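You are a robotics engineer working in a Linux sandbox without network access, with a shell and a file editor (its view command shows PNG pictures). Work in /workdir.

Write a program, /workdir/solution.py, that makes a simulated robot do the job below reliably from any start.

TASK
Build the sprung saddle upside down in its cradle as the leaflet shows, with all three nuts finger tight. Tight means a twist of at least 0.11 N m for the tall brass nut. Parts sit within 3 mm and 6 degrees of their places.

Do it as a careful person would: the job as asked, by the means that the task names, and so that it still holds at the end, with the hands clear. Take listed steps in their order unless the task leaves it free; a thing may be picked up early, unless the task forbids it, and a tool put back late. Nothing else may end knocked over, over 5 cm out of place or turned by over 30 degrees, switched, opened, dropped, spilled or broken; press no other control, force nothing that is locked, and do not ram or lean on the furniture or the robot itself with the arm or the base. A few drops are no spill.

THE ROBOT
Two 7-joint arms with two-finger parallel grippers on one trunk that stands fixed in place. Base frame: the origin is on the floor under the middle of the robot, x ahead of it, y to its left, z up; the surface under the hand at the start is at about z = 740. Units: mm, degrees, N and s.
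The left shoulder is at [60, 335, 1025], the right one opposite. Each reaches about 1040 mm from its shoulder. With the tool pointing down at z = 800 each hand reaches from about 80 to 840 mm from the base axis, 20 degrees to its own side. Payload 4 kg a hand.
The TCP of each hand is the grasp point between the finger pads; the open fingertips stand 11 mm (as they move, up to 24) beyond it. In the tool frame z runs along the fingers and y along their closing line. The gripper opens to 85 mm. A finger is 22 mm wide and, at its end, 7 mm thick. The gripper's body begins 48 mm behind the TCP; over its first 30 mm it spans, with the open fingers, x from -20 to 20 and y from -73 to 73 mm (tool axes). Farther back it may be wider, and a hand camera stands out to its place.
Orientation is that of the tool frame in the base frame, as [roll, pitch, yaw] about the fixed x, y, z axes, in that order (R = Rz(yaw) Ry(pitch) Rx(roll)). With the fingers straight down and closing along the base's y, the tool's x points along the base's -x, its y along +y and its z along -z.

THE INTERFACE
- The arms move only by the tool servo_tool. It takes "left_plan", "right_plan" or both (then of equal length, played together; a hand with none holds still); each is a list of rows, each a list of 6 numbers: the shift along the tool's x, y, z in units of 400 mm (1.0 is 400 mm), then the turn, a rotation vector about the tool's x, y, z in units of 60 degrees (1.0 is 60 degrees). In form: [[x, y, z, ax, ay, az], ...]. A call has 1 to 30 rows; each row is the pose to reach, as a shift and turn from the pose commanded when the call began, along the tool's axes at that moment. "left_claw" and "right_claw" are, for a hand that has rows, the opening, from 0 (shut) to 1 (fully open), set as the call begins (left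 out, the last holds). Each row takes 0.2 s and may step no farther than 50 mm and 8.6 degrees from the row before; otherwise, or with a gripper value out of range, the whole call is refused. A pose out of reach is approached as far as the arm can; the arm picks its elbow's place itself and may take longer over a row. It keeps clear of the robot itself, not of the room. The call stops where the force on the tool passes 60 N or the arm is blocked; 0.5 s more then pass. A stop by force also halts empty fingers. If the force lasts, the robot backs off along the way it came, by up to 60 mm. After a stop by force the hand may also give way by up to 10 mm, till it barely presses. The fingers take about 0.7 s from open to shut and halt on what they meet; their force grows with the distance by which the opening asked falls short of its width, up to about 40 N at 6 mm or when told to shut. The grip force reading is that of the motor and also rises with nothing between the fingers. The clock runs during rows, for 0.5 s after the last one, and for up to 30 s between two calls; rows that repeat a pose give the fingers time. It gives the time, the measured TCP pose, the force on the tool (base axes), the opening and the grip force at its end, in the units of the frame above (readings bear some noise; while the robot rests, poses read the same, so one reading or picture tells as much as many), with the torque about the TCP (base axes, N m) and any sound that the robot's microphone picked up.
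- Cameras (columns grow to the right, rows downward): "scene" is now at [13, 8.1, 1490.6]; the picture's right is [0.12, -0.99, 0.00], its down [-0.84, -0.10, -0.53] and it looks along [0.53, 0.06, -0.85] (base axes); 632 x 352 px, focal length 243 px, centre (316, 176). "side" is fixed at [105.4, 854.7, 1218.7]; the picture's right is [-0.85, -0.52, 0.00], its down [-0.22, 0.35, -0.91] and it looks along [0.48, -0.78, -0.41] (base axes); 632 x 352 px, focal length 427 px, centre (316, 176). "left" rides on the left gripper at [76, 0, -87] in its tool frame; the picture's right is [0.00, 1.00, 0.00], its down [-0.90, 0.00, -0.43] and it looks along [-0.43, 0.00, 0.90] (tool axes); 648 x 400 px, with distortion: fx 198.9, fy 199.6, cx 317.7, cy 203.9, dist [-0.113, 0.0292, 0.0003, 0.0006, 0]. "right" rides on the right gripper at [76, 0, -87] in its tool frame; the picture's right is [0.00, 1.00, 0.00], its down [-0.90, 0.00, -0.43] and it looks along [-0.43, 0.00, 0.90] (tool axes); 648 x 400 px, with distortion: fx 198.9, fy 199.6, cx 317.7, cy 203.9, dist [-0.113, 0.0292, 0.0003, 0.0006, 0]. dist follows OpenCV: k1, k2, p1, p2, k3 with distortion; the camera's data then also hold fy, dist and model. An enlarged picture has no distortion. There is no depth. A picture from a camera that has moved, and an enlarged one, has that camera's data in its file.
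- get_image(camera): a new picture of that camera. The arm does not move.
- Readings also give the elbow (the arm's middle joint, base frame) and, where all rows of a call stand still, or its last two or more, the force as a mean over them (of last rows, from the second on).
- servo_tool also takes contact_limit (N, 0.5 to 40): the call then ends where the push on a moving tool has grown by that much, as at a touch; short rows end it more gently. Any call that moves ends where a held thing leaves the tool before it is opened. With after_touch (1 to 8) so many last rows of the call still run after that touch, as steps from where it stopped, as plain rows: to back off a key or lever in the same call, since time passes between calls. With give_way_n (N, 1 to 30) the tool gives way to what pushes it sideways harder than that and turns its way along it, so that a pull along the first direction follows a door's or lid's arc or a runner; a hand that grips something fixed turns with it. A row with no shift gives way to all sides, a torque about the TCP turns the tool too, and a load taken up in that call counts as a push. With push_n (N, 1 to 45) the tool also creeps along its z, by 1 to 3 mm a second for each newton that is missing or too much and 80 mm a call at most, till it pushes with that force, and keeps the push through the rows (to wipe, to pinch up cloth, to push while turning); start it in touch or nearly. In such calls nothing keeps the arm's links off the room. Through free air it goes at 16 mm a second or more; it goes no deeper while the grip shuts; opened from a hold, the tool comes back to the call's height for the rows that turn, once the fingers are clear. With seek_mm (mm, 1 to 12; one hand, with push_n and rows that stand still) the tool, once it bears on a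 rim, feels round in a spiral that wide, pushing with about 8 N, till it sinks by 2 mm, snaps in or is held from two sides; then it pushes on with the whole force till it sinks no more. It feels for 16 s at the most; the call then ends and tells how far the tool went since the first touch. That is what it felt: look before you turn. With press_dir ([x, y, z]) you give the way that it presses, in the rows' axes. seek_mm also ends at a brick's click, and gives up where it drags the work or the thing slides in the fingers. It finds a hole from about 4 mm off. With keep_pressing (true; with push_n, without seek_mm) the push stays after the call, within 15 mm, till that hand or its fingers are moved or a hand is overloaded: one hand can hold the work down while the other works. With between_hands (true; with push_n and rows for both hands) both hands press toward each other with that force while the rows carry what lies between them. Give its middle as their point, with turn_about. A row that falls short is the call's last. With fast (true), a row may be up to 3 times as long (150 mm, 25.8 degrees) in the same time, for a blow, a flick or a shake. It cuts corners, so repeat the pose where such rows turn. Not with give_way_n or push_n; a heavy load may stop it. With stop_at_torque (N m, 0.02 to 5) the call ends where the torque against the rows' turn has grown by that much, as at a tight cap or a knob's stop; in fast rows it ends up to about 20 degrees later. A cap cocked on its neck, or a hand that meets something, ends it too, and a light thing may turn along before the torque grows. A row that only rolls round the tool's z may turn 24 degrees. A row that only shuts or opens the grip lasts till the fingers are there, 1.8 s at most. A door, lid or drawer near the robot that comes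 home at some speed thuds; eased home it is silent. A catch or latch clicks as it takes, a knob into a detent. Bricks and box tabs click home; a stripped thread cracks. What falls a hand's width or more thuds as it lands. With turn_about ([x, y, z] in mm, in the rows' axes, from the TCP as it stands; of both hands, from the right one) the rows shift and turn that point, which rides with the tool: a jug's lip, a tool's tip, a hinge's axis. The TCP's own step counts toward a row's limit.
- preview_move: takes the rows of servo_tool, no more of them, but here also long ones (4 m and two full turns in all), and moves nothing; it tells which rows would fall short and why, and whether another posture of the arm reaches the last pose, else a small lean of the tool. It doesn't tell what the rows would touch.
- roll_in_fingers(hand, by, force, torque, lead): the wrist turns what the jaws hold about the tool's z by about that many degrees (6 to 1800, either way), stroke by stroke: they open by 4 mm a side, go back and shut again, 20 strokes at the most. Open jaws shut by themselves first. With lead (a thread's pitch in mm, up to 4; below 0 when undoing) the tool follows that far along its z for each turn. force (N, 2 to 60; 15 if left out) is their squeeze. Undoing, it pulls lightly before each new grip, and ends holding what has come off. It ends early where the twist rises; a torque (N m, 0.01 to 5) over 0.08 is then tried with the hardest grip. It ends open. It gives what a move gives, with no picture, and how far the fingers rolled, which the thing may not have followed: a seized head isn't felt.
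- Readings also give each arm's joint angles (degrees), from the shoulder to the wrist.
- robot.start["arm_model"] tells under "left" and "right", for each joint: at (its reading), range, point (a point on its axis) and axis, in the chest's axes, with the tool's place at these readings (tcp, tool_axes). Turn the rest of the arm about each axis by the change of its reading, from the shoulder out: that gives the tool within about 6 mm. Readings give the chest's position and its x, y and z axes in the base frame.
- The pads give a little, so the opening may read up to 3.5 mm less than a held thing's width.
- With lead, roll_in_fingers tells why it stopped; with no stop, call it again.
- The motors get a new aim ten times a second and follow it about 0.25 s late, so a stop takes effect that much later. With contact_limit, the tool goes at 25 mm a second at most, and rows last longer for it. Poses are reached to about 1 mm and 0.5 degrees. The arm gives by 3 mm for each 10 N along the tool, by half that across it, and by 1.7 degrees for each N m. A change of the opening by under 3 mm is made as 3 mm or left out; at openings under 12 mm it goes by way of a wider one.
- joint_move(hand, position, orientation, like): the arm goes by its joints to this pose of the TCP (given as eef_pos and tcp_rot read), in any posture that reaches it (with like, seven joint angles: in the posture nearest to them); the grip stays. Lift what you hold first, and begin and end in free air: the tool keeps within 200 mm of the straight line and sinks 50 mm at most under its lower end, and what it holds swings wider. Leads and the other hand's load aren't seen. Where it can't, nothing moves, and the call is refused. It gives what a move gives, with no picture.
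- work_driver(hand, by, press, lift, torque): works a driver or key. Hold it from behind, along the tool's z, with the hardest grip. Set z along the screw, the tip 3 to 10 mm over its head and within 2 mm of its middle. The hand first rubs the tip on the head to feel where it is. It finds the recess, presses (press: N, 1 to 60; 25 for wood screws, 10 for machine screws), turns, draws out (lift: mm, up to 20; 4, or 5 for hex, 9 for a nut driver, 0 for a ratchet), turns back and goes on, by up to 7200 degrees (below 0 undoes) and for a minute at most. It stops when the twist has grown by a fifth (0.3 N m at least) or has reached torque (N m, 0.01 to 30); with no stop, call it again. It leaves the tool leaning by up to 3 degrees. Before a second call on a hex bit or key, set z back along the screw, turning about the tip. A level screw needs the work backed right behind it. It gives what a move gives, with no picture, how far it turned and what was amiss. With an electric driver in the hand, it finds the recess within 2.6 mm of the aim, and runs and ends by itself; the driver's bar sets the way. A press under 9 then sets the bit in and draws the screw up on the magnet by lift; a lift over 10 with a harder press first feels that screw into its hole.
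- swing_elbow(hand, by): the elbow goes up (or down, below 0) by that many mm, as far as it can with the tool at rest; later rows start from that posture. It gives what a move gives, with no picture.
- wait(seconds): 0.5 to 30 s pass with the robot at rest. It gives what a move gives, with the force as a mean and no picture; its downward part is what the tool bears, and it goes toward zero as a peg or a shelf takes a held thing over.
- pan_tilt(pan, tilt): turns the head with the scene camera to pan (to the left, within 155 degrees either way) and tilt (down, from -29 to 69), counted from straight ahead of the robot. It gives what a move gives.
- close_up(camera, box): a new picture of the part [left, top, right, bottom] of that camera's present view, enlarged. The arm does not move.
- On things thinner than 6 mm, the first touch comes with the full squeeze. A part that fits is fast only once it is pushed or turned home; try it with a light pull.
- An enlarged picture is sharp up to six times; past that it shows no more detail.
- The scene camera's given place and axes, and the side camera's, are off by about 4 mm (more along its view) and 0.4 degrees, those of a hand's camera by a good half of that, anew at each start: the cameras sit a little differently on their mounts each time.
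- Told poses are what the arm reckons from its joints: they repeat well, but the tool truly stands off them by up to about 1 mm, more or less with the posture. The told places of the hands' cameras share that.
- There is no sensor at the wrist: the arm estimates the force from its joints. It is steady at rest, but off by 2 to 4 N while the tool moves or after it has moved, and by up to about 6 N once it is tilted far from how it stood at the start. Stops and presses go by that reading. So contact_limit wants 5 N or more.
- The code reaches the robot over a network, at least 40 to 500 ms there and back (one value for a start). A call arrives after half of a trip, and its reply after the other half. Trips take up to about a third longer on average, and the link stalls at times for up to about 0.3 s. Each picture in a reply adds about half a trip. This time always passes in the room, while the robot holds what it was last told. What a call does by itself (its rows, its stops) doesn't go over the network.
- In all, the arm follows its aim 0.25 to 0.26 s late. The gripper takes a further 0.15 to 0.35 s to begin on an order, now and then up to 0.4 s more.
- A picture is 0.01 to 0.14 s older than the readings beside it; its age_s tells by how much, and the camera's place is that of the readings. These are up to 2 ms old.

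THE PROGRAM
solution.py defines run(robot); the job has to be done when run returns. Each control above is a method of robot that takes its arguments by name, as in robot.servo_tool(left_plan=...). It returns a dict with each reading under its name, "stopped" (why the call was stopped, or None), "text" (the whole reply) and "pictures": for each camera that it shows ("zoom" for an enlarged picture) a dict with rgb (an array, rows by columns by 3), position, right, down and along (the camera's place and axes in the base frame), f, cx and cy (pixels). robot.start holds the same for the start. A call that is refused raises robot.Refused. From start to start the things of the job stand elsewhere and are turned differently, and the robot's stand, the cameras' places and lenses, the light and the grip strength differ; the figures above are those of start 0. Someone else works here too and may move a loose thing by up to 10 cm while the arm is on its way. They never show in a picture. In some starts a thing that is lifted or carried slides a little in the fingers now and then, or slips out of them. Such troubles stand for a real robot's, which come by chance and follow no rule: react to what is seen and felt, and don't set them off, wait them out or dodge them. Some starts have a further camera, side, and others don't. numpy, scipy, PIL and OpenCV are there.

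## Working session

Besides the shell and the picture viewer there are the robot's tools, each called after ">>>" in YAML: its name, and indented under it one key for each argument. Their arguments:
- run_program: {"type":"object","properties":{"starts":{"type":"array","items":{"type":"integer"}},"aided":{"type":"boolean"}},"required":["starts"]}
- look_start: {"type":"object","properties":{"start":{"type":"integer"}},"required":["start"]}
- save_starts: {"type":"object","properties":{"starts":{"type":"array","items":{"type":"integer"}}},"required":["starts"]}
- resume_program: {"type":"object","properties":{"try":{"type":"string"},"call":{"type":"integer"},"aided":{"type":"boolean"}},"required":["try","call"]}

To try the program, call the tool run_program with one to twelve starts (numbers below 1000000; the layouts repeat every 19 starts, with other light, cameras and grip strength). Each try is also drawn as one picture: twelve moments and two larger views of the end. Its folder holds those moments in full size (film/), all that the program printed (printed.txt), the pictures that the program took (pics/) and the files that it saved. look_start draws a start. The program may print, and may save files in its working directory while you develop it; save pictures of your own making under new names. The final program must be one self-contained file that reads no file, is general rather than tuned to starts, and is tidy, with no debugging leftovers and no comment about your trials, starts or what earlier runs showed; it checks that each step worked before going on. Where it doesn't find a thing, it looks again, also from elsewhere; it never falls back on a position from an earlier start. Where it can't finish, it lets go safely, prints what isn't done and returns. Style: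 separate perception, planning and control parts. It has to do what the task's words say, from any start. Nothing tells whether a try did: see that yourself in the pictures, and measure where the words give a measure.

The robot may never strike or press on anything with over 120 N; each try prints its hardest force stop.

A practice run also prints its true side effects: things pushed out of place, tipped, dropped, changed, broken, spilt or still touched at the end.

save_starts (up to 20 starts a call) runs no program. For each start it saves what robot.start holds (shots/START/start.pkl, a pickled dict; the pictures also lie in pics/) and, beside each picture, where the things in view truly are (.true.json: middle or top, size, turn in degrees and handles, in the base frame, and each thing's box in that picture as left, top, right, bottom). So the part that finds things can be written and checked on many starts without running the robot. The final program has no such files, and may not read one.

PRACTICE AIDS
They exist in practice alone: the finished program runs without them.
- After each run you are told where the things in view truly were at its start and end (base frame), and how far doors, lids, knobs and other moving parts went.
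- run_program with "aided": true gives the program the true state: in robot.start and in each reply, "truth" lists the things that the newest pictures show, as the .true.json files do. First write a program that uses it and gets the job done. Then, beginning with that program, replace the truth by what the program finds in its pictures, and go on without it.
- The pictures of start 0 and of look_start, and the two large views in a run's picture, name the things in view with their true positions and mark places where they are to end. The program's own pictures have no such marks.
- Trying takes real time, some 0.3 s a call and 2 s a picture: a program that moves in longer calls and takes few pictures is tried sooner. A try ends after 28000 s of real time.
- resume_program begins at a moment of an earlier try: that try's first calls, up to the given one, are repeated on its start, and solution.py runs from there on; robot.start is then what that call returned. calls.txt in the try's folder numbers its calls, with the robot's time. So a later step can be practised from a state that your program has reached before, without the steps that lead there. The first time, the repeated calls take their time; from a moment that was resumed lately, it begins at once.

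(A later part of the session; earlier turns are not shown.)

```bash
cd /workdir; cat src/g_control.py
```

```text
# ======================================================================================
# Control: the arms, their grippers and the cameras
# ======================================================================================


class Hitch(Exception):
    """A move or a check did not go as planned; the step can be tried again, though not at this tool pose."""

    def __init__(self, message, tool=None):
        super().__init__(message)
        self.tool = tool


class Stuck(Exception):
    """Trying again would not help."""


class Rig:
    """The robot with its newest readings."""

    def __init__(self, robot):
        self.robot, self.readings = robot, dict(robot.start)
        self.arms = {side: Arm(self, side) for side in ("right", "left")}
        self.head = Head(self)

    def call(self, control, **arguments):
        try:
            reply = getattr(self.robot, control)(**arguments)
        except self.robot.Refused as refusal:
            raise Hitch(f"{control} was refused: {refusal}") from refusal
        self.readings.update(reply)
        return reply

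    def close_up(self, camera, at, target, radius):
        """An enlarged picture, from a camera at this pose, of at least so many mm around the target."""
        lens = self.robot.start["pictures"][camera]
        local = carry(inverse(at), target)
        flat = local[:2] / local[2]
        k1, k2 = lens.get("dist", (0, 0))[:2]
        square = flat @ flat
        pixel = lens["f"] * flat * (1 + k1 * square + k2 * square ** 2) + [lens["cx"], lens["cy"]]
        full = np.array(lens["rgb"].shape[1::-1], float)
        size = full * np.clip(2 * radius * lens["f"] * math.sqrt(1 + square) / local[2] / full[1], 1 / 6, 0.8)
        corner = np.clip(pixel - size / 2, 0, full - size)
        reply = self.call("close_up", camera=camera, box=[*map(float, corner), *map(float, corner + size)])
        return reply["pictures"]["zoom"]


class Head:
    """The camera on the head."""

    def __init__(self, rig):
        self.rig, self.mount = rig, pose()
        self.told = told_pose(rig.robot.start["pictures"]["scene"])

    def turn_to(self, pan, tilt):
        """Turns the head and gives its whole view."""
        self.rig.call("pan_tilt", pan=pan, tilt=tilt)
        picture = self.rig.call("get_image", camera="scene")["pictures"]["scene"]
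        self.told = told_pose(picture)
        return View(picture, self.told, self.mount)

    def look(self, target, radius):
        picture = self.rig.close_up("scene", self.told @ self.mount, target, radius)
        return View(picture, told_pose(picture), self.mount)


class Arm:
    """One arm with its gripper and camera."""

    def __init__(self, rig, side):
        self.rig, self.side = rig, side
        self.mount = inverse(self.at) @ told_pose(rig.robot.start["pictures"][side])
        self.aim = self.at      # the commanded pose, from which rows are counted

    def reading(self, name):
        return np.array(self.rig.readings[f"{self.side}_{name}"], float)

    @property
    def at(self):
        return pose(self.reading("eef_pos"),
                    Rotation.from_euler("xyz", self.reading("tcp_rot"), degrees=True).as_matrix())

    @property
    def opening(self):
        return float(self.reading("grip_width"))

    @property
    def roll(self):
        return self.reading("joint angles")[6] * (1 if self.side == "right" else -1)

    def look(self, target, radius):
        picture = self.rig.close_up(self.side, self.at @ self.mount, target, radius)
        return View(picture, self.at, self.mount, [Body(fingers(self.opening + 0.5), self.at)])

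    def follow(self, poses, opening=None, **options):
        """Plays poses as rows; gives the reason if the arm was stopped."""
        if opening is not None:
            options[f"{self.side}_claw"] = float(np.clip(opening / FULL_OPENING, 0, 1))
        for first in range(0, len(poses), 21):
            batch = poses[first:first + 21]
            steps = [inverse(self.aim) @ at for at in batch]
            rows = [[*map(float, step[:3, 3] / 400), *map(float, turn_vector(step[:3, :3]) / 60)] for step in steps]
            stopped = self.rig.call("servo_tool", **{f"{self.side}_plan": rows}, **options)["stopped"]
            self.aim = self.at if stopped else batch[-1]
            if stopped:
                return stopped
        return None

    def move(self, target, stride, **options):
        """Moves straight to a pose near by; gives the reason if the arm was stopped."""
        step = inverse(self.aim) @ target
        rows = math.ceil(max(np.linalg.norm(step[:3, 3]) / stride, np.linalg.norm(turn_vector(step[:3, :3])) / 6, 1))
        return self.follow([blend(self.aim, target, min(1, row / rows)) for row in range(1, rows + 2)], **options)

    def arrive(self, stopped):
        """Ends a move through free air, where the readings also correct what is believed of the aim."""
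        if stopped:
            raise Hitch(f"the {self.side} arm stopped: {stopped}")
        self.aim = blend(self.aim, self.at, 0.35 if self.error(self.aim) < 1.5 else 1.0)

    def glide(self, target, stride=15.0):
        self.arrive(self.move(target, stride))

    def fly(self, waypoints, stride=40.0, opening=None):
        poses = path_through(self.side, [self.aim, *waypoints], stride, self.roll)
        self.arrive(self.follow(poses + poses[-1:], opening))
        self.raise_elbow()

    def work(self, control, **arguments):
        """Runs a control in which the arm finds its own way."""
        reply = self.rig.call(control, **arguments)
        self.aim = self.at
        return reply

    def unwind(self):
        """Rises clear of everything and goes to the parking pose by the joints, the elbow over the shoulder."""
        home = parking(self.side)
        self.move(shifted(self.aim, Z * max(0, home[2, 3] - 20 - self.at[2, 3])), 40)
        self.work("joint_move", hand=self.side, position=home[:3, 3].tolist(), like=PARKED_JOINTS,
                  orientation=Rotation.from_matrix(home[:3, :3]).as_euler("xyz", degrees=True).tolist())

    def seek(self):
        """Feels round with the held part, pressing down lightly, until it sinks."""
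        self.work("servo_tool", **{f"{self.side}_plan": [[0.0] * 6] * 2}, push_n=8, seek_mm=3,
                  press_dir=[*map(float, -self.at[2, :3])])

    def error(self, target):
        """How far the tool is off a pose, in mm; a degree counts as 2 mm."""
        off = inverse(target) @ self.at
        return max(np.linalg.norm(off[:3, 3]), 2 * np.linalg.norm(turn_vector(off[:3, :3])))

    def settle(self, target, tolerance):
        """Comes down on a pose anew until the tool stands on it."""
        for _ in range(3):
            if self.error(target) < tolerance:
                return
            self.glide(backed(target, 4))
            self.glide(target)
        if self.error(target) > 2.5:
            raise Hitch(f"the {self.side} arm does not get to its aim", target)

    def set_opening(self, opening):
        self.follow([self.aim] * 2, opening)
        for _ in range(3):
            before = self.opening
            self.rig.call("wait", seconds=0.5)
            if abs(self.opening - before) < 0.4:
                break

    def raise_elbow(self):
        to_wrist = unit(wrist_of(self.at) - SHOULDERS[self.side])
        elbow = self.reading("elbow") - SHOULDERS[self.side]
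        if angle(np.cross(to_wrist, elbow), np.cross(to_wrist, Z)) > 18:
            self.rig.call("swing_elbow", hand=self.side, by=200)
```

```bash
cd /workdir; cat src/h_job.py
```

```text
# ======================================================================================
# The job: getting about and looking round
# ======================================================================================


class Pilot:
    """Takes the arms from pose to pose without touching anything; one works while the other waits."""

    def __init__(self, rig):
        self.rig, self.scene = rig, None
        self.working = rig.arms["right"]
        for arm in rig.arms.values():
            arm.unwind()

    def fees(self):
        """What it costs to choose each arm next."""
        return {side: float(arm is not self.working) for side, arm in self.rig.arms.items()}

    def travel(self, arm, end, opening=None, load=None):
        if arm is not self.working:
            self.park()
            self.working = arm
        route = plan_route(arm.side, arm.at, end, arm.roll, max(arm.opening, opening or 0), load, self.scene)
        if route is None:
            raise Hitch(f"the {arm.side} arm has no clear way", end)
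        arm.fly(route, 40 if load is None else 22, opening)
        if arm.error(end) > 4:
            arm.settle(end, 4)

    def park(self):
        arm = self.working
        home = parking(arm.side)
        if arm.error(home) > 20:
            with contextlib.suppress(Hitch):
                self.travel(arm, home)
        if arm.error(home) > 20 or np.abs(arm.reading("joint angles") - PARKED_JOINTS).max() > 75:
            arm.unwind()


class Scout:
    """Points the cameras and keeps the scene up to date."""

    LOOKING_OPENING = 50

    def __init__(self, pilot):
        self.pilot, self.rig, self.head = pilot, pilot.rig, pilot.rig.head
        self.scene = pilot.scene = Scene(self.find_board())
        self.scene.leaflet = find_leaflet(self.board_view(), self.scene.board).at
        for side in ("left", "right"):
            self.calibrate(self.rig.arms[side])
        pilot.park()
        view = self.board_view()
        self.head.mount = remount(view, find_board_again(view, self.scene.board, True).at, self.scene.board)
        self.scene.leaflet = find_leaflet(self.board_view(), self.scene.board).at
        self.first_views = []
        spot_parts(self.survey(), self.scene)

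    def find_board(self):
        for pan, tilt in ((0, 55), (20, 50), (-20, 50)):
            fit = find_board(self.head.turn_to(pan, tilt))
            if fit.score > 0.3:
                return fit.at
        raise Hitch("the job board is nowhere to be seen")

    def board_view(self):
        return self.head.look(carry(self.scene.board, (150, 0, 60)), 330)

    def track_board(self):
        """Finds the saddle anew if the board has been pushed."""
        self.pilot.park()
        fit = find_board_again(self.board_view(), self.scene.board, False)
        board = fit.at if fit.score > 0.45 else self.find_board()
        if np.linalg.norm(carry(board, STUD_TIPS) - carry(self.scene.board, STUD_TIPS), axis=1).max() > 4:
            self.scene.move_board(board)
            self.calibrate(self.pilot.working)

    def calibrate(self, arm):
        """Finds how a hand's camera sits, and with that the saddle's exact pose."""
        middle, views = carry(self.scene.board, (30, -20, 55)), []
        for yaws in ((-100, -70), (0, 30, -30), (100, 70), (-45, -130), (45, 130)):
            _, tools = plan_views(arm.side, arm.mount, middle, 250, [(18, 0)], Obstacles(self.scene), yaws=yaws)
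            if tools:
                self.pilot.travel(arm, tools[0], self.LOOKING_OPENING)
                views.append(arm.look(middle, 140))
            if len(views) >= 3:
                pads = arm.look(carry(arm.at, (5, 0, 5)), 45)
                pads.screens = []
                mount, _ = find_pads(pads, arm.opening)
                for view in views:
                    view.mount = mount
                mount, fit = find_saddle(views, self.scene.board, [(pads, Body(pad_edges(arm.opening), arm.at))])
                if fit.score > 0.45:
                    arm.mount = mount
                    self.scene.move_board(fit.at)
                    return
        raise Hitch(f"the {arm.side} camera does not make out the saddle")

    def hand_views(self, target, distance, directions, radius, screens=()):
        """Views of a point from the hand that gets there most easily."""
        obstacles, options = Obstacles(self.scene), []
        for side, fee in self.pilot.fees().items():
            cost, tools = plan_views(side, self.rig.arms[side].mount, target, distance, directions, obstacles, screens)
            options.append((cost + fee, side, tools))
        _, side, tools = min(options, key=lambda option: option[0])
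        arm, views = self.rig.arms[side], []
        for tool in tools or ():
            self.pilot.travel(arm, tool, self.LOOKING_OPENING)
            views.append(arm.look(target, radius))
        return views

    def survey(self):
        """Glances at the whole table with the head."""
        self.pilot.park()
        hands = [Body(gripper_shape(round(arm.opening))[0], arm.at) for arm in self.rig.arms.values()]
        tiles = itertools.product((-80, 170), (-555, -185, 185, 555))
        views = [self.head.look(carry(self.scene.board, (x, y, 10)), 125) for x, y in tiles]
        glances = [Glance(view, self.scene, hands, first) for view, first in itertools.zip_longest(views, self.first_views)]
        self.first_views = self.first_views or views
        return glances

    def inspect(self, part):
        """Looks at a part from near by, and tells whether it is there; if not, it is struck off."""
        kind, scene = part.kind, self.scene
        screens = [Body(SHELL + CRADLE, scene.board), *scene.neighbours(part.middle, without=part)]
        views = self.hand_views(part.middle, 215 + kind.radius, [(25, 22), (5, -22)], kind.radius + 35, screens)
        fit = locate(views, scene, part) if views else Fit(part.at, 0.0)
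        found = Part(kind, fit.at)
        part.located = fit.score > kind.least_score and has_colour(views, scene, found) and scene.has_room(found, part)
        if part.located:
            part.at = fit.at
        else:
            scene.strike_off(part, mistaken=True)
        return part.located

    def search(self, kind, near):
        """Looks for a missing part: with the head, then with the hands outward from a point."""
        def follow_up(poses):
            for at in poses:
                self.scene.loose.append(Part(kind, at))
                if self.inspect(self.scene.loose[-1]):
                    return True
            return False

        scene = self.scene
        likely = [fit.at for fit in sightings(self.survey(), scene, kind)]
        underneath = centred(kind, (*near[:2], grounds(scene)[1].level(near) + 10), np.eye(3))
        if follow_up([*likely[:3], underneath, *likely[3:6]]):
            return
        spots = [carry(scene.board, (x, y, 20)) for x in (-90, 70, 230) for y in range(-560, 561, 160)]
        for spot in sorted(spots, key=lambda spot: np.linalg.norm(spot - near)):
            with contextlib.suppress(Hitch):
                glances = [Glance(view, scene, view.screens) for view in self.hand_views(spot, 300, [(12, 0)], 125)]
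                if follow_up(fit.at for fit in sightings(glances, scene, kind)[:2] if fit.score > 0.1):
                    return

    def look_at_stud(self, step):
        """The part that sits on the studs of this step, or None."""
        kind, place = step.kind, self.scene.board @ step.place
        middle, part = carry(place, kind.middle), None
        others = [Body(STUDS, self.scene.board), *self.scene.neighbours(middle)]
        for aside in (32, -32):
            for view in self.hand_views(middle, 170 + kind.radius, [(12, aside)], kind.radius + 15):
                fit = find_fitted(view, kind, place, 14, others)
                if fit.score > kind.least_score and abs(fit.at[2, 3] - place[2, 3]) < 2.5:
                    return Part(kind, fit.at, located=True)
                if fit.score > 1.3 * kind.least_score:
                    part = Part(kind, fit.at, located=True, perch=step)
        return part


# ======================================================================================
# The job: handling the parts
# ======================================================================================


class Hold:
    """A part between the fingers of an arm; its poses are in the tool frame."""

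    def __init__(self, arm, part, grip):
        self.arm, self.kind, self.grip = arm, part.kind, grip
        self.pick, self.opening = arm.at, arm.opening
        self.at = inverse(arm.at) @ part.at
        self.at[1, 3] -= carry(self.at, grip.point)[1]
        view = self.look()
        resting = self.find(view, self.at, resting=True)
        if not self.kind.keyed:
            self.at = pose(resting[:3, 3], self.at[:3, :3] if part.tilt < 2 else resting[:3, :3])
        self.seen = self.find(view, resting, resting=False)

    @property
    def load(self):
        return carry(self.at, self.kind.rim[::3])

    @property
    def kept(self):
        return abs(self.arm.opening - self.opening) < 4 and self.arm.reading("grip_force") > 10

    def look(self):
        middle = carry(self.arm.at @ self.at, (-40, 0, 0) if self.kind is FRAME else (0, 0, 0))
        return self.arm.look(middle, min(self.kind.radius + 6, 100))

    def find(self, view, expected, resting):
        fit = find_held(view, self.kind, view.carrier @ expected, self.grip, resting)
        if fit.score < 0.6 * self.kind.least_score:
            raise Hitch(f"the {self.kind.name} is not between the fingers as it should be", self.pick)
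        return inverse(view.carrier) @ fit.at

    def check(self):
        """Takes note if the part has slid in the fingers."""
        if not self.kept:
            raise Hitch(f"the {self.kind.name} has left the fingers")
        seen = self.find(self.look(), self.seen, resting=False)
        slide = seen @ inverse(self.seen)
        sight = unit(self.load - self.arm.mount[:3, 3])
        if np.linalg.norm(np.cross(carry(slide, self.load) - self.load, sight), axis=1).max() > 0.7 + self.kind.radius / 100:
            self.at, self.seen = slide @ self.at, seen


class Fitter:
    """Takes parts up, and stands them on the board or fits them on their studs."""

    def __init__(self, pilot):
        self.pilot, self.rig, self.scene = pilot, pilot.rig, pilot.scene
        self.hold = None

    def reach(self, part, plan):
        """Brings the open fingers round a part."""
        arm, kind = self.rig.arms[plan.side], part.kind
        self.pilot.travel(arm, backed(plan.pick, APPROACH), plan.opening)
        fit = find_again(arm.look(part.middle, kind.radius + 8), part, self.scene.neighbours(part.middle, without=part))
        part.located = False
        if fit.score < kind.least_score:
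            raise Hitch(f"the {kind.name} is no longer where it was", plan.pick)
        if plan.grip.spins or part.tilt > 2:
            pick = fit.at @ inverse(part.at) @ plan.pick
        else:
            pick = shifted(plan.pick, fit.at[:3, 3] - part.at[:3, 3])
        part.at = fit.at
        arm.glide(backed(pick, 22))
        arm.settle(backed(pick, 22), 0.9)
        if arm.move(pick, 5, contact_limit=10) and arm.error(pick) > 2:
            raise Hitch(f"the fingers met something on their way to the {kind.name}", pick)
        return arm

    def take(self, part, plan):
        arm = self.reach(part, plan)
        arm.set_opening(0)
        closed = -4 < arm.opening - plan.grip.width < 3
        self.scene.strike_off(part, mistaken=not closed)
        if not closed:
            raise Hitch(f"the fingers did not close on the {part.kind.name}", plan.pick)
        self.hold = hold = Hold(arm, part, plan.grip)
        obstacles = Obstacles(self.scene)
        aside = np.zeros(3) if part.perch else way_out(arm.aim, hold.opening, hold.load, obstacles)
        free = shifted(arm.aim, aside + 3 * Z)
        for stage in [free] * bool(aside.any()) + [raised_clear(shifted(free, 27 * Z), hold.opening, hold.load, obstacles)]:
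            if arm.move(stage, 6, contact_limit=18):
                raise Hitch(f"the {part.kind.name} does not come up with the hand", plan.pick if hold.kept else None)
        return hold

    def let_go(self, rise):
        arm, width = self.hold.arm, self.hold.grip.width
        self.hold = None
        arm.set_opening(width + 10)
        arm.glide(backed(arm.aim, 25))
        arm.glide(shifted(arm.aim, rise * Z))

    def stand(self, part, plan):
        """Moves a part to a clear spot of the board."""
        hold = self.take(part, plan)
        self.pilot.travel(hold.arm, shifted(plan.put, 30 * Z), load=hold.load)
        hold.check()
        lowest = carry(plan.put, hold.load)[:, 2].min()
        hold.arm.move(shifted(plan.put, Z * max(0, self.scene.board[2, 3] - lowest)), 5, contact_limit=8)
        self.scene.loose.append(Part(part.kind, hold.arm.at @ hold.at))
        self.let_go(30)

    def bring_over(self, hold, step, put):
        """Brings the held part just over its studs; gives the tool's pose with the part in its place."""
        arm, scene = hold.arm, self.scene
        obstacles = Obstacles(scene)
        post = raised_clear(lookout(put, step), hold.opening, hold.load, obstacles)
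        self.pilot.travel(arm, post, load=hold.load)
        hold.check()
        tips = carry(scene.board, STUD_TIPS[list(step.studs[:2])])
        others = [Body(hold.kind.hull or hold.kind.solids, arm.at @ hold.at), *scene.neighbours(tips.mean(0))]
        fit = find_studs([arm.look(tip - 5 * Z, 20) for tip in tips], scene.board, step.studs[:2], others)
        if fit.score < 0.3:
            raise Hitch("the studs are not where they were", post)
        scene.move_board(fit.at)
        goal = scene.board @ step.place
        if not hold.kind.keyed:
            now = (arm.at @ hold.at)[:3, :3]
            goal = pose(goal[:3, 3], swing(now[:, 2] * np.sign(now[2, 2]), Z) @ now)
        put = goal @ inverse(hold.at)
        over = shifted(put, Z * (headroom(step) + 3))
        arm.glide(shifted(over, Z * max(6, post[2, 3] - over[2, 3])))
        arm.glide(over)
        arm.settle(over, 0.7)
        return put

    def lower(self, hold, end, press, stride, slack):
        """Slides the held part down its stud, to within the slack of the end; where it catches, it is felt into the hole."""
        arm = hold.arm
        for attempt in range(4):
            arm.move(shifted(end, -press * Z), stride, contact_limit=10)
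            if not hold.kept:
                raise Hitch(f"the {hold.kind.name} has left the fingers")
            if arm.at[2, 3] < end[2, 3] + (slack if attempt else 1.7):
                return
            arm.seek()
            end = shifted(end, (arm.at[:3, 3] - end[:3, 3]) * (1, 1, 0))
        raise Hitch(f"the {hold.kind.name} does not go down its stud")

    def fit(self, part, step, plan):
        if step.kind is NUT and part.perch:
            arm = self.reach(part, plan)
            self.scene.strike_off(part)
            self.screw(arm, step)
            return
        hold = self.take(part, plan)
        rise = 2 if step.kind is NUT else headroom(step)
        put = self.bring_over(hold, step, shifted(plan.put, Z * (rise - plan.drop)))
        if step.kind is NUT:
            self.lower(hold, shifted(put, Z * (headroom(step) - 2.5)), 1.5, 1, 1.7)
            self.hold = None
            self.screw(hold.arm, step)
        else:
            self.lower(hold, shifted(put, Z * plan.drop), 0 if plan.drop else 2, 4, 6)
            self.let_go(headroom(step))

    def screw(self, arm, step):
        """Runs down the nut that sits on a stud, until two rolls in a row end at the tightening torque."""
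        place = self.scene.board @ step.place
        others = self.scene.neighbours(place[:3, 3])
        lowest = place[2, 3] - 0.5 + fingertip(NUT.width)
        turns, tight = 2.0, 0
        for _ in range(9):
            reply = arm.work("roll_in_fingers", hand=arm.side, by=360 * turns, lead=THREAD_PITCH, torque=TIGHTENING_TORQUE)
            tight = tight + 1 if "twist" in (reply["stopped"] or "") or "too hard" in (reply["stopped"] or "") else 0
            fit = find_fitted(arm.look(place[:3, 3] + 3 * Z, 22), NUT, place, 11, others)
            if fit.score < NUT.least_score or tight == 2:
                break
            turns = float(np.clip((fit.at[2, 3] - place[2, 3]) / THREAD_PITCH + 1.5, 1.5, 2.5))
            arm.glide(pose((*place[:2, 3], lowest + turns * THREAD_PITCH), swing(arm.at[:3, 2], -Z) @ arm.at[:3, :3]))
        arm.glide(shifted(arm.aim, 45 * Z))
        if tight < 2:
            raise Hitch("the nut does not get tight")

    def back_off(self):
        """Frees the working hand; a part that it still holds is set down, if possible where it was taken."""
        arm, hold = self.pilot.working, self.hold
        if hold and hold.kept and arm.error(hold.pick) > 25:
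            here, there = (raised_clear(tool, hold.opening, hold.load, Obstacles(self.scene)) for tool in (arm.at, hold.pick))
            if not arm.move(here, 6, contact_limit=18):
                with contextlib.suppress(Hitch):
                    self.pilot.travel(arm, there, load=hold.load)
        if hold and hold.kept:
            arm.move(shifted(arm.aim, Z * (hold.pick[2, 3] - arm.aim[2, 3])), 5, contact_limit=8)
            self.let_go(30)
        else:
            self.hold = None
            arm.set_opening(max(arm.opening + 8, hold.opening + 8 if hold else 0))
            arm.move(backed(arm.aim, 40), 15)


# ======================================================================================
# The job: step by step through the leaflet
# ======================================================================================

THREAD_PITCH, TIGHTENING_TORQUE = 1.25, 0.2


class Builder:
    """Works through the steps, and takes stock anew whenever one goes wrong."""

    MOST_TRIES = 30

    def __init__(self, pilot, todo):
        self.pilot, self.todo = pilot, todo
        self.scout = Scout(pilot)
        self.scene, self.fitter = pilot.scene, Fitter(pilot)
        self.last_seen = carry(self.scene.board, (0, -300, 0))

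    def build(self):
        tries, trouble = collections.Counter(), None
        while self.todo:
            step = self.todo[0]
            tries[step] += 1
            if tries[step] > self.MOST_TRIES:
                raise Stuck(f"the {step} has failed too often")
            try:
                trouble = self.recover(trouble) if trouble else self.advance(step)
            except Hitch as hitch:
                print(f"{step}: {hitch}")
                trouble = hitch

    def advance(self, step):
        """Fits a part of the step's kind, or first does what is needed to get at one."""
        scene = self.scene
        if scene.missing(step.kind):
            self.find_missing(step.kind)
        if step not in self.todo:
            return
        parts = sorted(scene.parts(step.kind), key=lambda part: (not part.perch, -round(part.middle[2] / 5)))
        if not parts:
            raise Stuck(f"no {step.kind.name} is to be found")
        near = [other for other in scene.loose if other not in parts and any(scene.near(other, part) for part in parts)]
        if not all(part.located or self.scout.inspect(part) for part in parts + near):
            return
        for part in parts:
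            if plan := plan_fitting(scene, part, part.perch or step, self.pilot.fees()):
                return self.fit(part, part.perch or step, plan)
        for part in parts + near:
            if not (part.perch and part.kind is NUT) and (plan := plan_standing(scene, part, step, self.pilot.fees())):
                return self.fitter.stand(part, plan)
        scene.shunned.clear()
        for part in parts:
            part.located = False
        raise Hitch(f"the fingers cannot get at the {step.kind.name}")

    def fit(self, part, step, plan):
        self.fitter.fit(part, step, plan)
        seen = self.scout.look_at_stud(step)
        if not seen or seen.perch:
            raise Hitch(f"the {step.kind.name} is not seen in its place")
        self.tick_off(step)

    def tick_off(self, step):
        self.todo.remove(step)
        self.scene.fitted.append(Part(step.kind, self.scene.board @ step.place, located=True))
        self.scene.shunned.clear()

    def find_missing(self, kind):
        """Looks for a part on the studs near which it was last seen, then on the table, then on the other studs."""
        def far(step):
            return np.linalg.norm((scene.board @ step.place)[:2, 3] - self.last_seen[:2]) > 65 + kind.radius

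        def look_at(steps):
            for step in steps:
                part = self.scout.look_at_stud(step) if scene.missing(kind) else None
                if part and (part.perch or kind is NUT):
                    scene.loose.append(Part(kind, part.at, located=True, perch=step))
                elif part:
                    self.tick_off(step)

        scene = self.scene
        bare = [step for step in self.todo if step.kind is kind and all(part.perch is not step for part in scene.loose)]
        look_at(itertools.filterfalse(far, bare))
        if scene.missing(kind):
            self.scout.search(kind, self.last_seen)
        look_at(filter(far, bare))

    def recover(self, hitch):
        """Frees the hand, and looks whether the board is still where it was."""
        scene = self.scene
        if hitch.tool is not None:
            scene.shunned.append(hitch.tool)
        self.fitter.back_off()
        self.last_seen = self.pilot.working.at[:3, 3]
        for part in [part for part in scene.loose if part.perch]:
            scene.strike_off(part)
            self.last_seen = part.middle
        self.scout.track_board()

    def leave(self):
        """Lets go of what is still held, and takes the hands away."""
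        with contextlib.suppress(Hitch):
            if self.todo:
                self.fitter.back_off()
        with contextlib.suppress(Hitch):
            self.pilot.park()


def run(robot):
    todo, builder = list(STEPS), None
    try:
        builder = Builder(Pilot(Rig(robot)), todo)
        builder.build()
    except (Hitch, Stuck) as trouble:
        print(f"Giving up: {trouble}")
    if builder:
        builder.leave()
    print("Not done: " + "; ".join(map(str, todo)) if todo else "The saddle is built and its three nuts are tight.")
```

```bash
cd /workdir; cat dev/trace.py dev/x_drop.py dev/drops.py; ls runs | tail -30
```

```text
# ---- dev only: tracing
import pickle,traceback,sys,time as _time
np.set_printoptions(precision=2,suppress=True,linewidth=200)
LOG=[]; RIG=[]; ELB=[]; TXT=[]; _print=print
def print(*a,**k): TXT.append(' '.join(map(str,a)))
def now(): return '%6.1f'%RIG[0].readings['time'] if RIG else ''
def sh(T): return np.r_[T[:3,3],turn_vector(T[:3,:3])]
def keep(tag,v,**kw):
    LOG.append(dict(tag=tag,t=now(),pic=dict(rgb=cv2.imencode('.jpg',v.rgb,[1,97,cv2.IMWRITE_JPEG_SAMPLING_FACTOR,cv2.IMWRITE_JPEG_SAMPLING_FACTOR_444])[1],f=v.f,cx=v.centre[0]+.5,cy=v.centre[1]+.5),carrier=v.carrier,mount=v.mount,**({'opening':v.opening} if hasattr(v,'opening') else {}),truth=RIG[0].readings.get('truth'),**kw))
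    return len(LOG)-1
def truth_of(kind,p):
    T=[t for t in RIG[0].readings.get('truth',[]) if kind.name.split()[-1] in t['name'] and (kind is not SPRING or 'coil' in t['name'])]
    if not T: return ''
    t=min(T,key=lambda t:np.linalg.norm(np.array(t['centre'])-p)); return f"| true {np.array(t['centre'])-p} tilt {t['tilt']}"
def truths(kind): return [(rel(t['centre']).tolist(),t['tilt']) for t in RIG[0].readings.get('truth',[]) if kind.name.split()[-1] in t['name'] and (kind is not SPRING or 'coil' in t['name'])]
def after(owner,name):
    def deco(fn):
        old=owner[name] if isinstance(owner,dict) else getattr(owner,name)
        def new(*a,**k):
            r=old(*a,**k); fn(r,*a,**k); return r
        owner.__setitem__(name,new) if isinstance(owner,dict) else setattr(owner,name,new)
    return deco
def before(owner,name):
    def deco(fn):
        old=getattr(owner,name)
        def new(*a,**k):
            fn(*a,**k); return old(*a,**k)
        setattr(owner,name,new)
    return deco
G=globals(); SC=[]
def rel(p): return (np.array(p)-SC[0].board[:3,3]).round(0)
def snap(s): return dict(board=s.board,leaflet=s.leaflet,loose=[(p.kind.name,p.at,p.located) for p in s.loose],fitted=[(p.kind.name,p.at) for p in s.fitted])
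@after(Rig,'__init__')
def _(r,self,robot): RIG.append(self)
@after(Scene,'__init__')
def _(r,self,board): SC[:]=[self]
@after(Arm,'look')
def _(v,self,*a): v.opening=self.opening
@after(Rig,'call')
def _(r,self,control,**k):
    for side in ('left','right'):
        if side+'_elbow' in r: ELB.append((r['time'],side,control,*r[side+'_elbow'],*r[side+'_eef_pos'],*r[side+'_joint angles']))
    odd=[l for l in r['text'].split('\n') if 'leant' in l or 'sound' in l or 'thud' in l]
    if odd: print(now(),'   !!',control,odd,'elbows',r.get('left_elbow'),r.get('right_elbow'))
    if r.get('stopped') or control in('roll_in_fingers','joint_move','swing_elbow') or 'seek_mm' in k:
        side=k.get('hand') or ('left' if 'left_plan' in k else 'right')
        print(now(),'   *',control,{a:b for a,b in k.items() if 'plan' not in a and 'press' not in a},'->',r.get('stopped'),rel(r[side+'_eef_pos']) if SC else '','z',r[side+'_eef_pos'][2],'F',r[side+'_ft_force'],'w',r[side+'_grip_width'],[l for l in r['text'].split('\n') if not l.startswith(('left','right','chest','head','time','truth'))][:4] if control!='servo_tool' or 'seek_mm' in k else '')
for _n in ('find_board','find_leaflet'):
    after(G,_n)(lambda f,v,*a,_n=_n: print(now(),_n,'%.2f'%f.score,sh(f.at),'#',keep(_n,v,at=f.at)))
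@after(G,'find_pads')
def _(r,v,o): print(now(),'pads %.2f'%r[1],'#',keep('pads',v))
@after(G,'find_saddle')
def _(r,V,*a): print(now(),'saddle %.2f'%r[1].score,sh(r[1].at),'#',[keep('saddle',v,at=r[1].at) for v in V])
@after(G,'find_board_again')
def _(f,v,b,fr): print(now(),'board_again %.2f'%f.score,sh(inverse(b)@f.at),'#',keep('board',v,at=f.at))
_spot=spot_parts
def spot_parts(V,s):
    n=len(s.loose); st=snap(s); _spot(V,s)
    print(now(),'spot',' '.join(f'{p.kind.name.split()[-1]}{rel(p.at[:3,3])}' for p in s.loose[n:]),'#',[keep('spot',v.view,scene=st) for v in V][0])
@after(G,'sightings')
def _(R,V,s,kind):
    if len(s.rests)<6 or s.mistaken: print(now(),'sightings',kind.name,[(round(f.score,2),rel(carry(f.at,kind.middle)).tolist()) for f in R[:4]],truths(kind),'#',[keep('sight',v.view,scene=snap(s),kind_=kind.name) for v in V][:1])
@after(G,'locate')
def _(f,V,s,part): m=carry(f.at,part.kind.middle); print(now(),'  locate',part.kind.name,'%.2f'%f.score,rel(m),'moved',m-part.middle,'tilt %.0f'%angle(f.at[:3,2],Z),'colour',[round(float(colour_share(v,s,Part(part.kind,f.at))),2) for v in V],truth_of(part.kind,m),'#',[keep('locate',v,kind=part.kind.name,at=f.at,guess=part.at,scene=snap(s)) for v in V][0])
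@after(G,'find_again')
def _(f,v,part,o): print(now(),'  again %.2f'%f.score,f.at[:3,3]-part.at[:3,3],truth_of(part.kind,f.at[:3,3]),'#',keep('again',v,kind=part.kind.name,at=f.at,guess=part.at))
@after(G,'find_held')
def _(f,v,kind,e,grip,resting): print(now(),'  held %.2f'%f.score,int(resting),(f.at[:3,3]-e[:3,3])@v.carrier[:3,:3],turn_vector(f.at[:3,:3]@e[:3,:3].T)@v.carrier[:3,:3],'w',v.opening,truth_of(kind,carry(f.at,kind.middle)),'#',keep('held',v,kind=kind.name,at=f.at,guess=e))
@after(G,'find_studs')
def _(f,V,b,studs,o): print(now(),'  studs %.2f'%f.score,sh(inverse(b)@f.at)[[0,1,5]],'#',[keep('stud',v,studs=studs,at=f.at) for v in V][0])
@after(G,'find_fitted')
def _(f,v,kind,place,h,o): print(now(),'  fitted',kind.name,'%.2f'%f.score,f.at[:3,3]-place[:3,3],truth_of(kind,place[:3,3]),'#',keep('fitted',v,kind=kind.name,at=f.at,guess=place,scene=snap(SC[0])))
for _n in ('plan_fitting','plan_standing'):
    after(G,_n)(lambda p,s,part,step,fees,_n=_n: print(now(),'--',_n,step,part.kind.name,rel(part.at[:3,3]),p and f'{p.side} g{part.kind.grips.index(p.grip)} cost {p.cost:.1f} lean {angle(p.pick[:3,2],-Z):.0f}/{angle(p.put[:3,2],-Z):.0f} drop {p.drop} to {rel(p.put[:3,3])}'))
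@after(Fitter,'lower')
def _(r,self,hold,end,*a): print(now(),'  lowered',hold.arm.at[:3,3]-end[:3,3],hold.arm.reading('ft_force'))
@before(Builder,'recover')
def _(self,h): print(now(),'HITCH',self.todo[0],h,rel(self.pilot.working.at[:3,3]),'w',self.pilot.working.opening)
@after(Builder,'recover')
def _(r,self,h): print(now(),'TRUTH',truths(self.todo[0].kind))
_run=run
def run(robot):
    t=_time.time()
    try: (G.get('dev_run') or _run)(robot)
    except Exception: print(traceback.format_exc()); _print(TXT[-1][-300:])
    print(now(),'END real %.0f'%(_time.time()-t))
    _print(TXT[-2][:200],TXT[-1]); open('trace.txt','w').write('\n'.join(TXT)+'\n')
    pickle.dump(ELB,open('elb.pkl','wb')); pickle.dump(LOG,open('log.pkl','wb'))
# ---- dev only: lets go of parts on purpose, to practise the recovery
_travel=Pilot.travel; DROP={}
def _dropping(self,arm,end,opening=None,load=None):
    hold=DROP['b'].fitter.hold if 'b' in DROP else None; rng=DROP['rng']
    if load is not None and hold and DROP['n'][hold.kind]<DROP['most'](hold.kind) and rng.random()<DROP['p']:
        DROP['n'][hold.kind]+=1
        route=plan_route(arm.side,arm.at,end,arm.roll,arm.opening,load,self.scene)
        if route:
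            poses=path_through(arm.side,[arm.aim,*route],22,arm.roll); n=int(rng.integers(0,len(poses)))
            if not arm.follow(poses[:n]): arm.follow((poses[n:]+poses[-1:]*3)[:3],hold.opening+12); arm.set_opening(hold.opening+12)
            raise Hitch('LET GO on purpose')
    return _travel(self,arm,end,opening,load)
Pilot.travel=_dropping
def dev_run(robot):
    rng=np.random.default_rng(int(abs(robot.start['left_eef_pos'][0]*1000+robot.start['right_eef_pos'][1]*77))%100000+SEED)
    DROP.update(rng=rng,n=collections.Counter(),p=P_DROP,most=lambda kind:1 if kind in KINDS else 0)
    todo=list(STEPS[:UPTO]); b=DROP['b']=Builder(Pilot(Rig(robot)),todo); b.MOST_TRIES=14
    try: b.build()
    except Stuck as e: print('STUCK',e)
    b.leave(); print('left',len(todo),[str(s) for s in todo[:1]])
exec(open('/workdir/dev/lib.py').read())
import os
def drops():
    if os.path.exists('/workdir/dev/drops.pkl'): return pickle.load(open('/workdir/dev/drops.pkl','rb'))
    D=[]
    for f in sorted(glob.glob('/workdir/runs/021_start*/log.pkl')):
        L=pickle.load(open(f,'rb')); i=0
        while i<len(L):
            if L[i]['tag']=='dsurvey':
                H=[e for e in L[i+9:i+11] if e['tag']=='dlocate']
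                D.append(dict(run=f.split('/')[-2][-3:],kind=L[i]['kind_'],t=L[i]['t_'],scene=L[i]['scene'],where=L[i]['where'],hands=L[i]['hands'],survey=L[i:i+9],near=H,truth=L[i+8]['truth'])); i+=9
            else: i+=1
    pickle.dump(D,open('/workdir/dev/drops.pkl','wb')); return D
if __name__=='__main__' and len(sys.argv)>1:
    D=drops(); ims=[]; lab=[]
    for k,d in enumerate(D):
        if any(a in d['kind'] for a in sys.argv[1:]) and d['near']:
            v=logview(d['near'][1]); r=BYNAME[d['kind']].radius
            ims.append(overlay(v,[],crop=(d['t']['centre'],max(55,r+20)),scale=260)); lab.append(f"{k} {d['run']} t{d['t']['tilt']}")
    sheet(ims,6,labels=lab)
018_start21
018_start42
019_start27
019_start42
020_start0
020_start1
020_start10
020_start12
020_start19
020_start2
020_start23
020_start3
020_start5
020_start6
020_start7
020_start9
021_start100
021_start101
021_start102
021_start103
021_start104
021_start105
021_start106
021_start107
021_start108
021_start109
021_start110
021_start111
022_start120
022_start121
```

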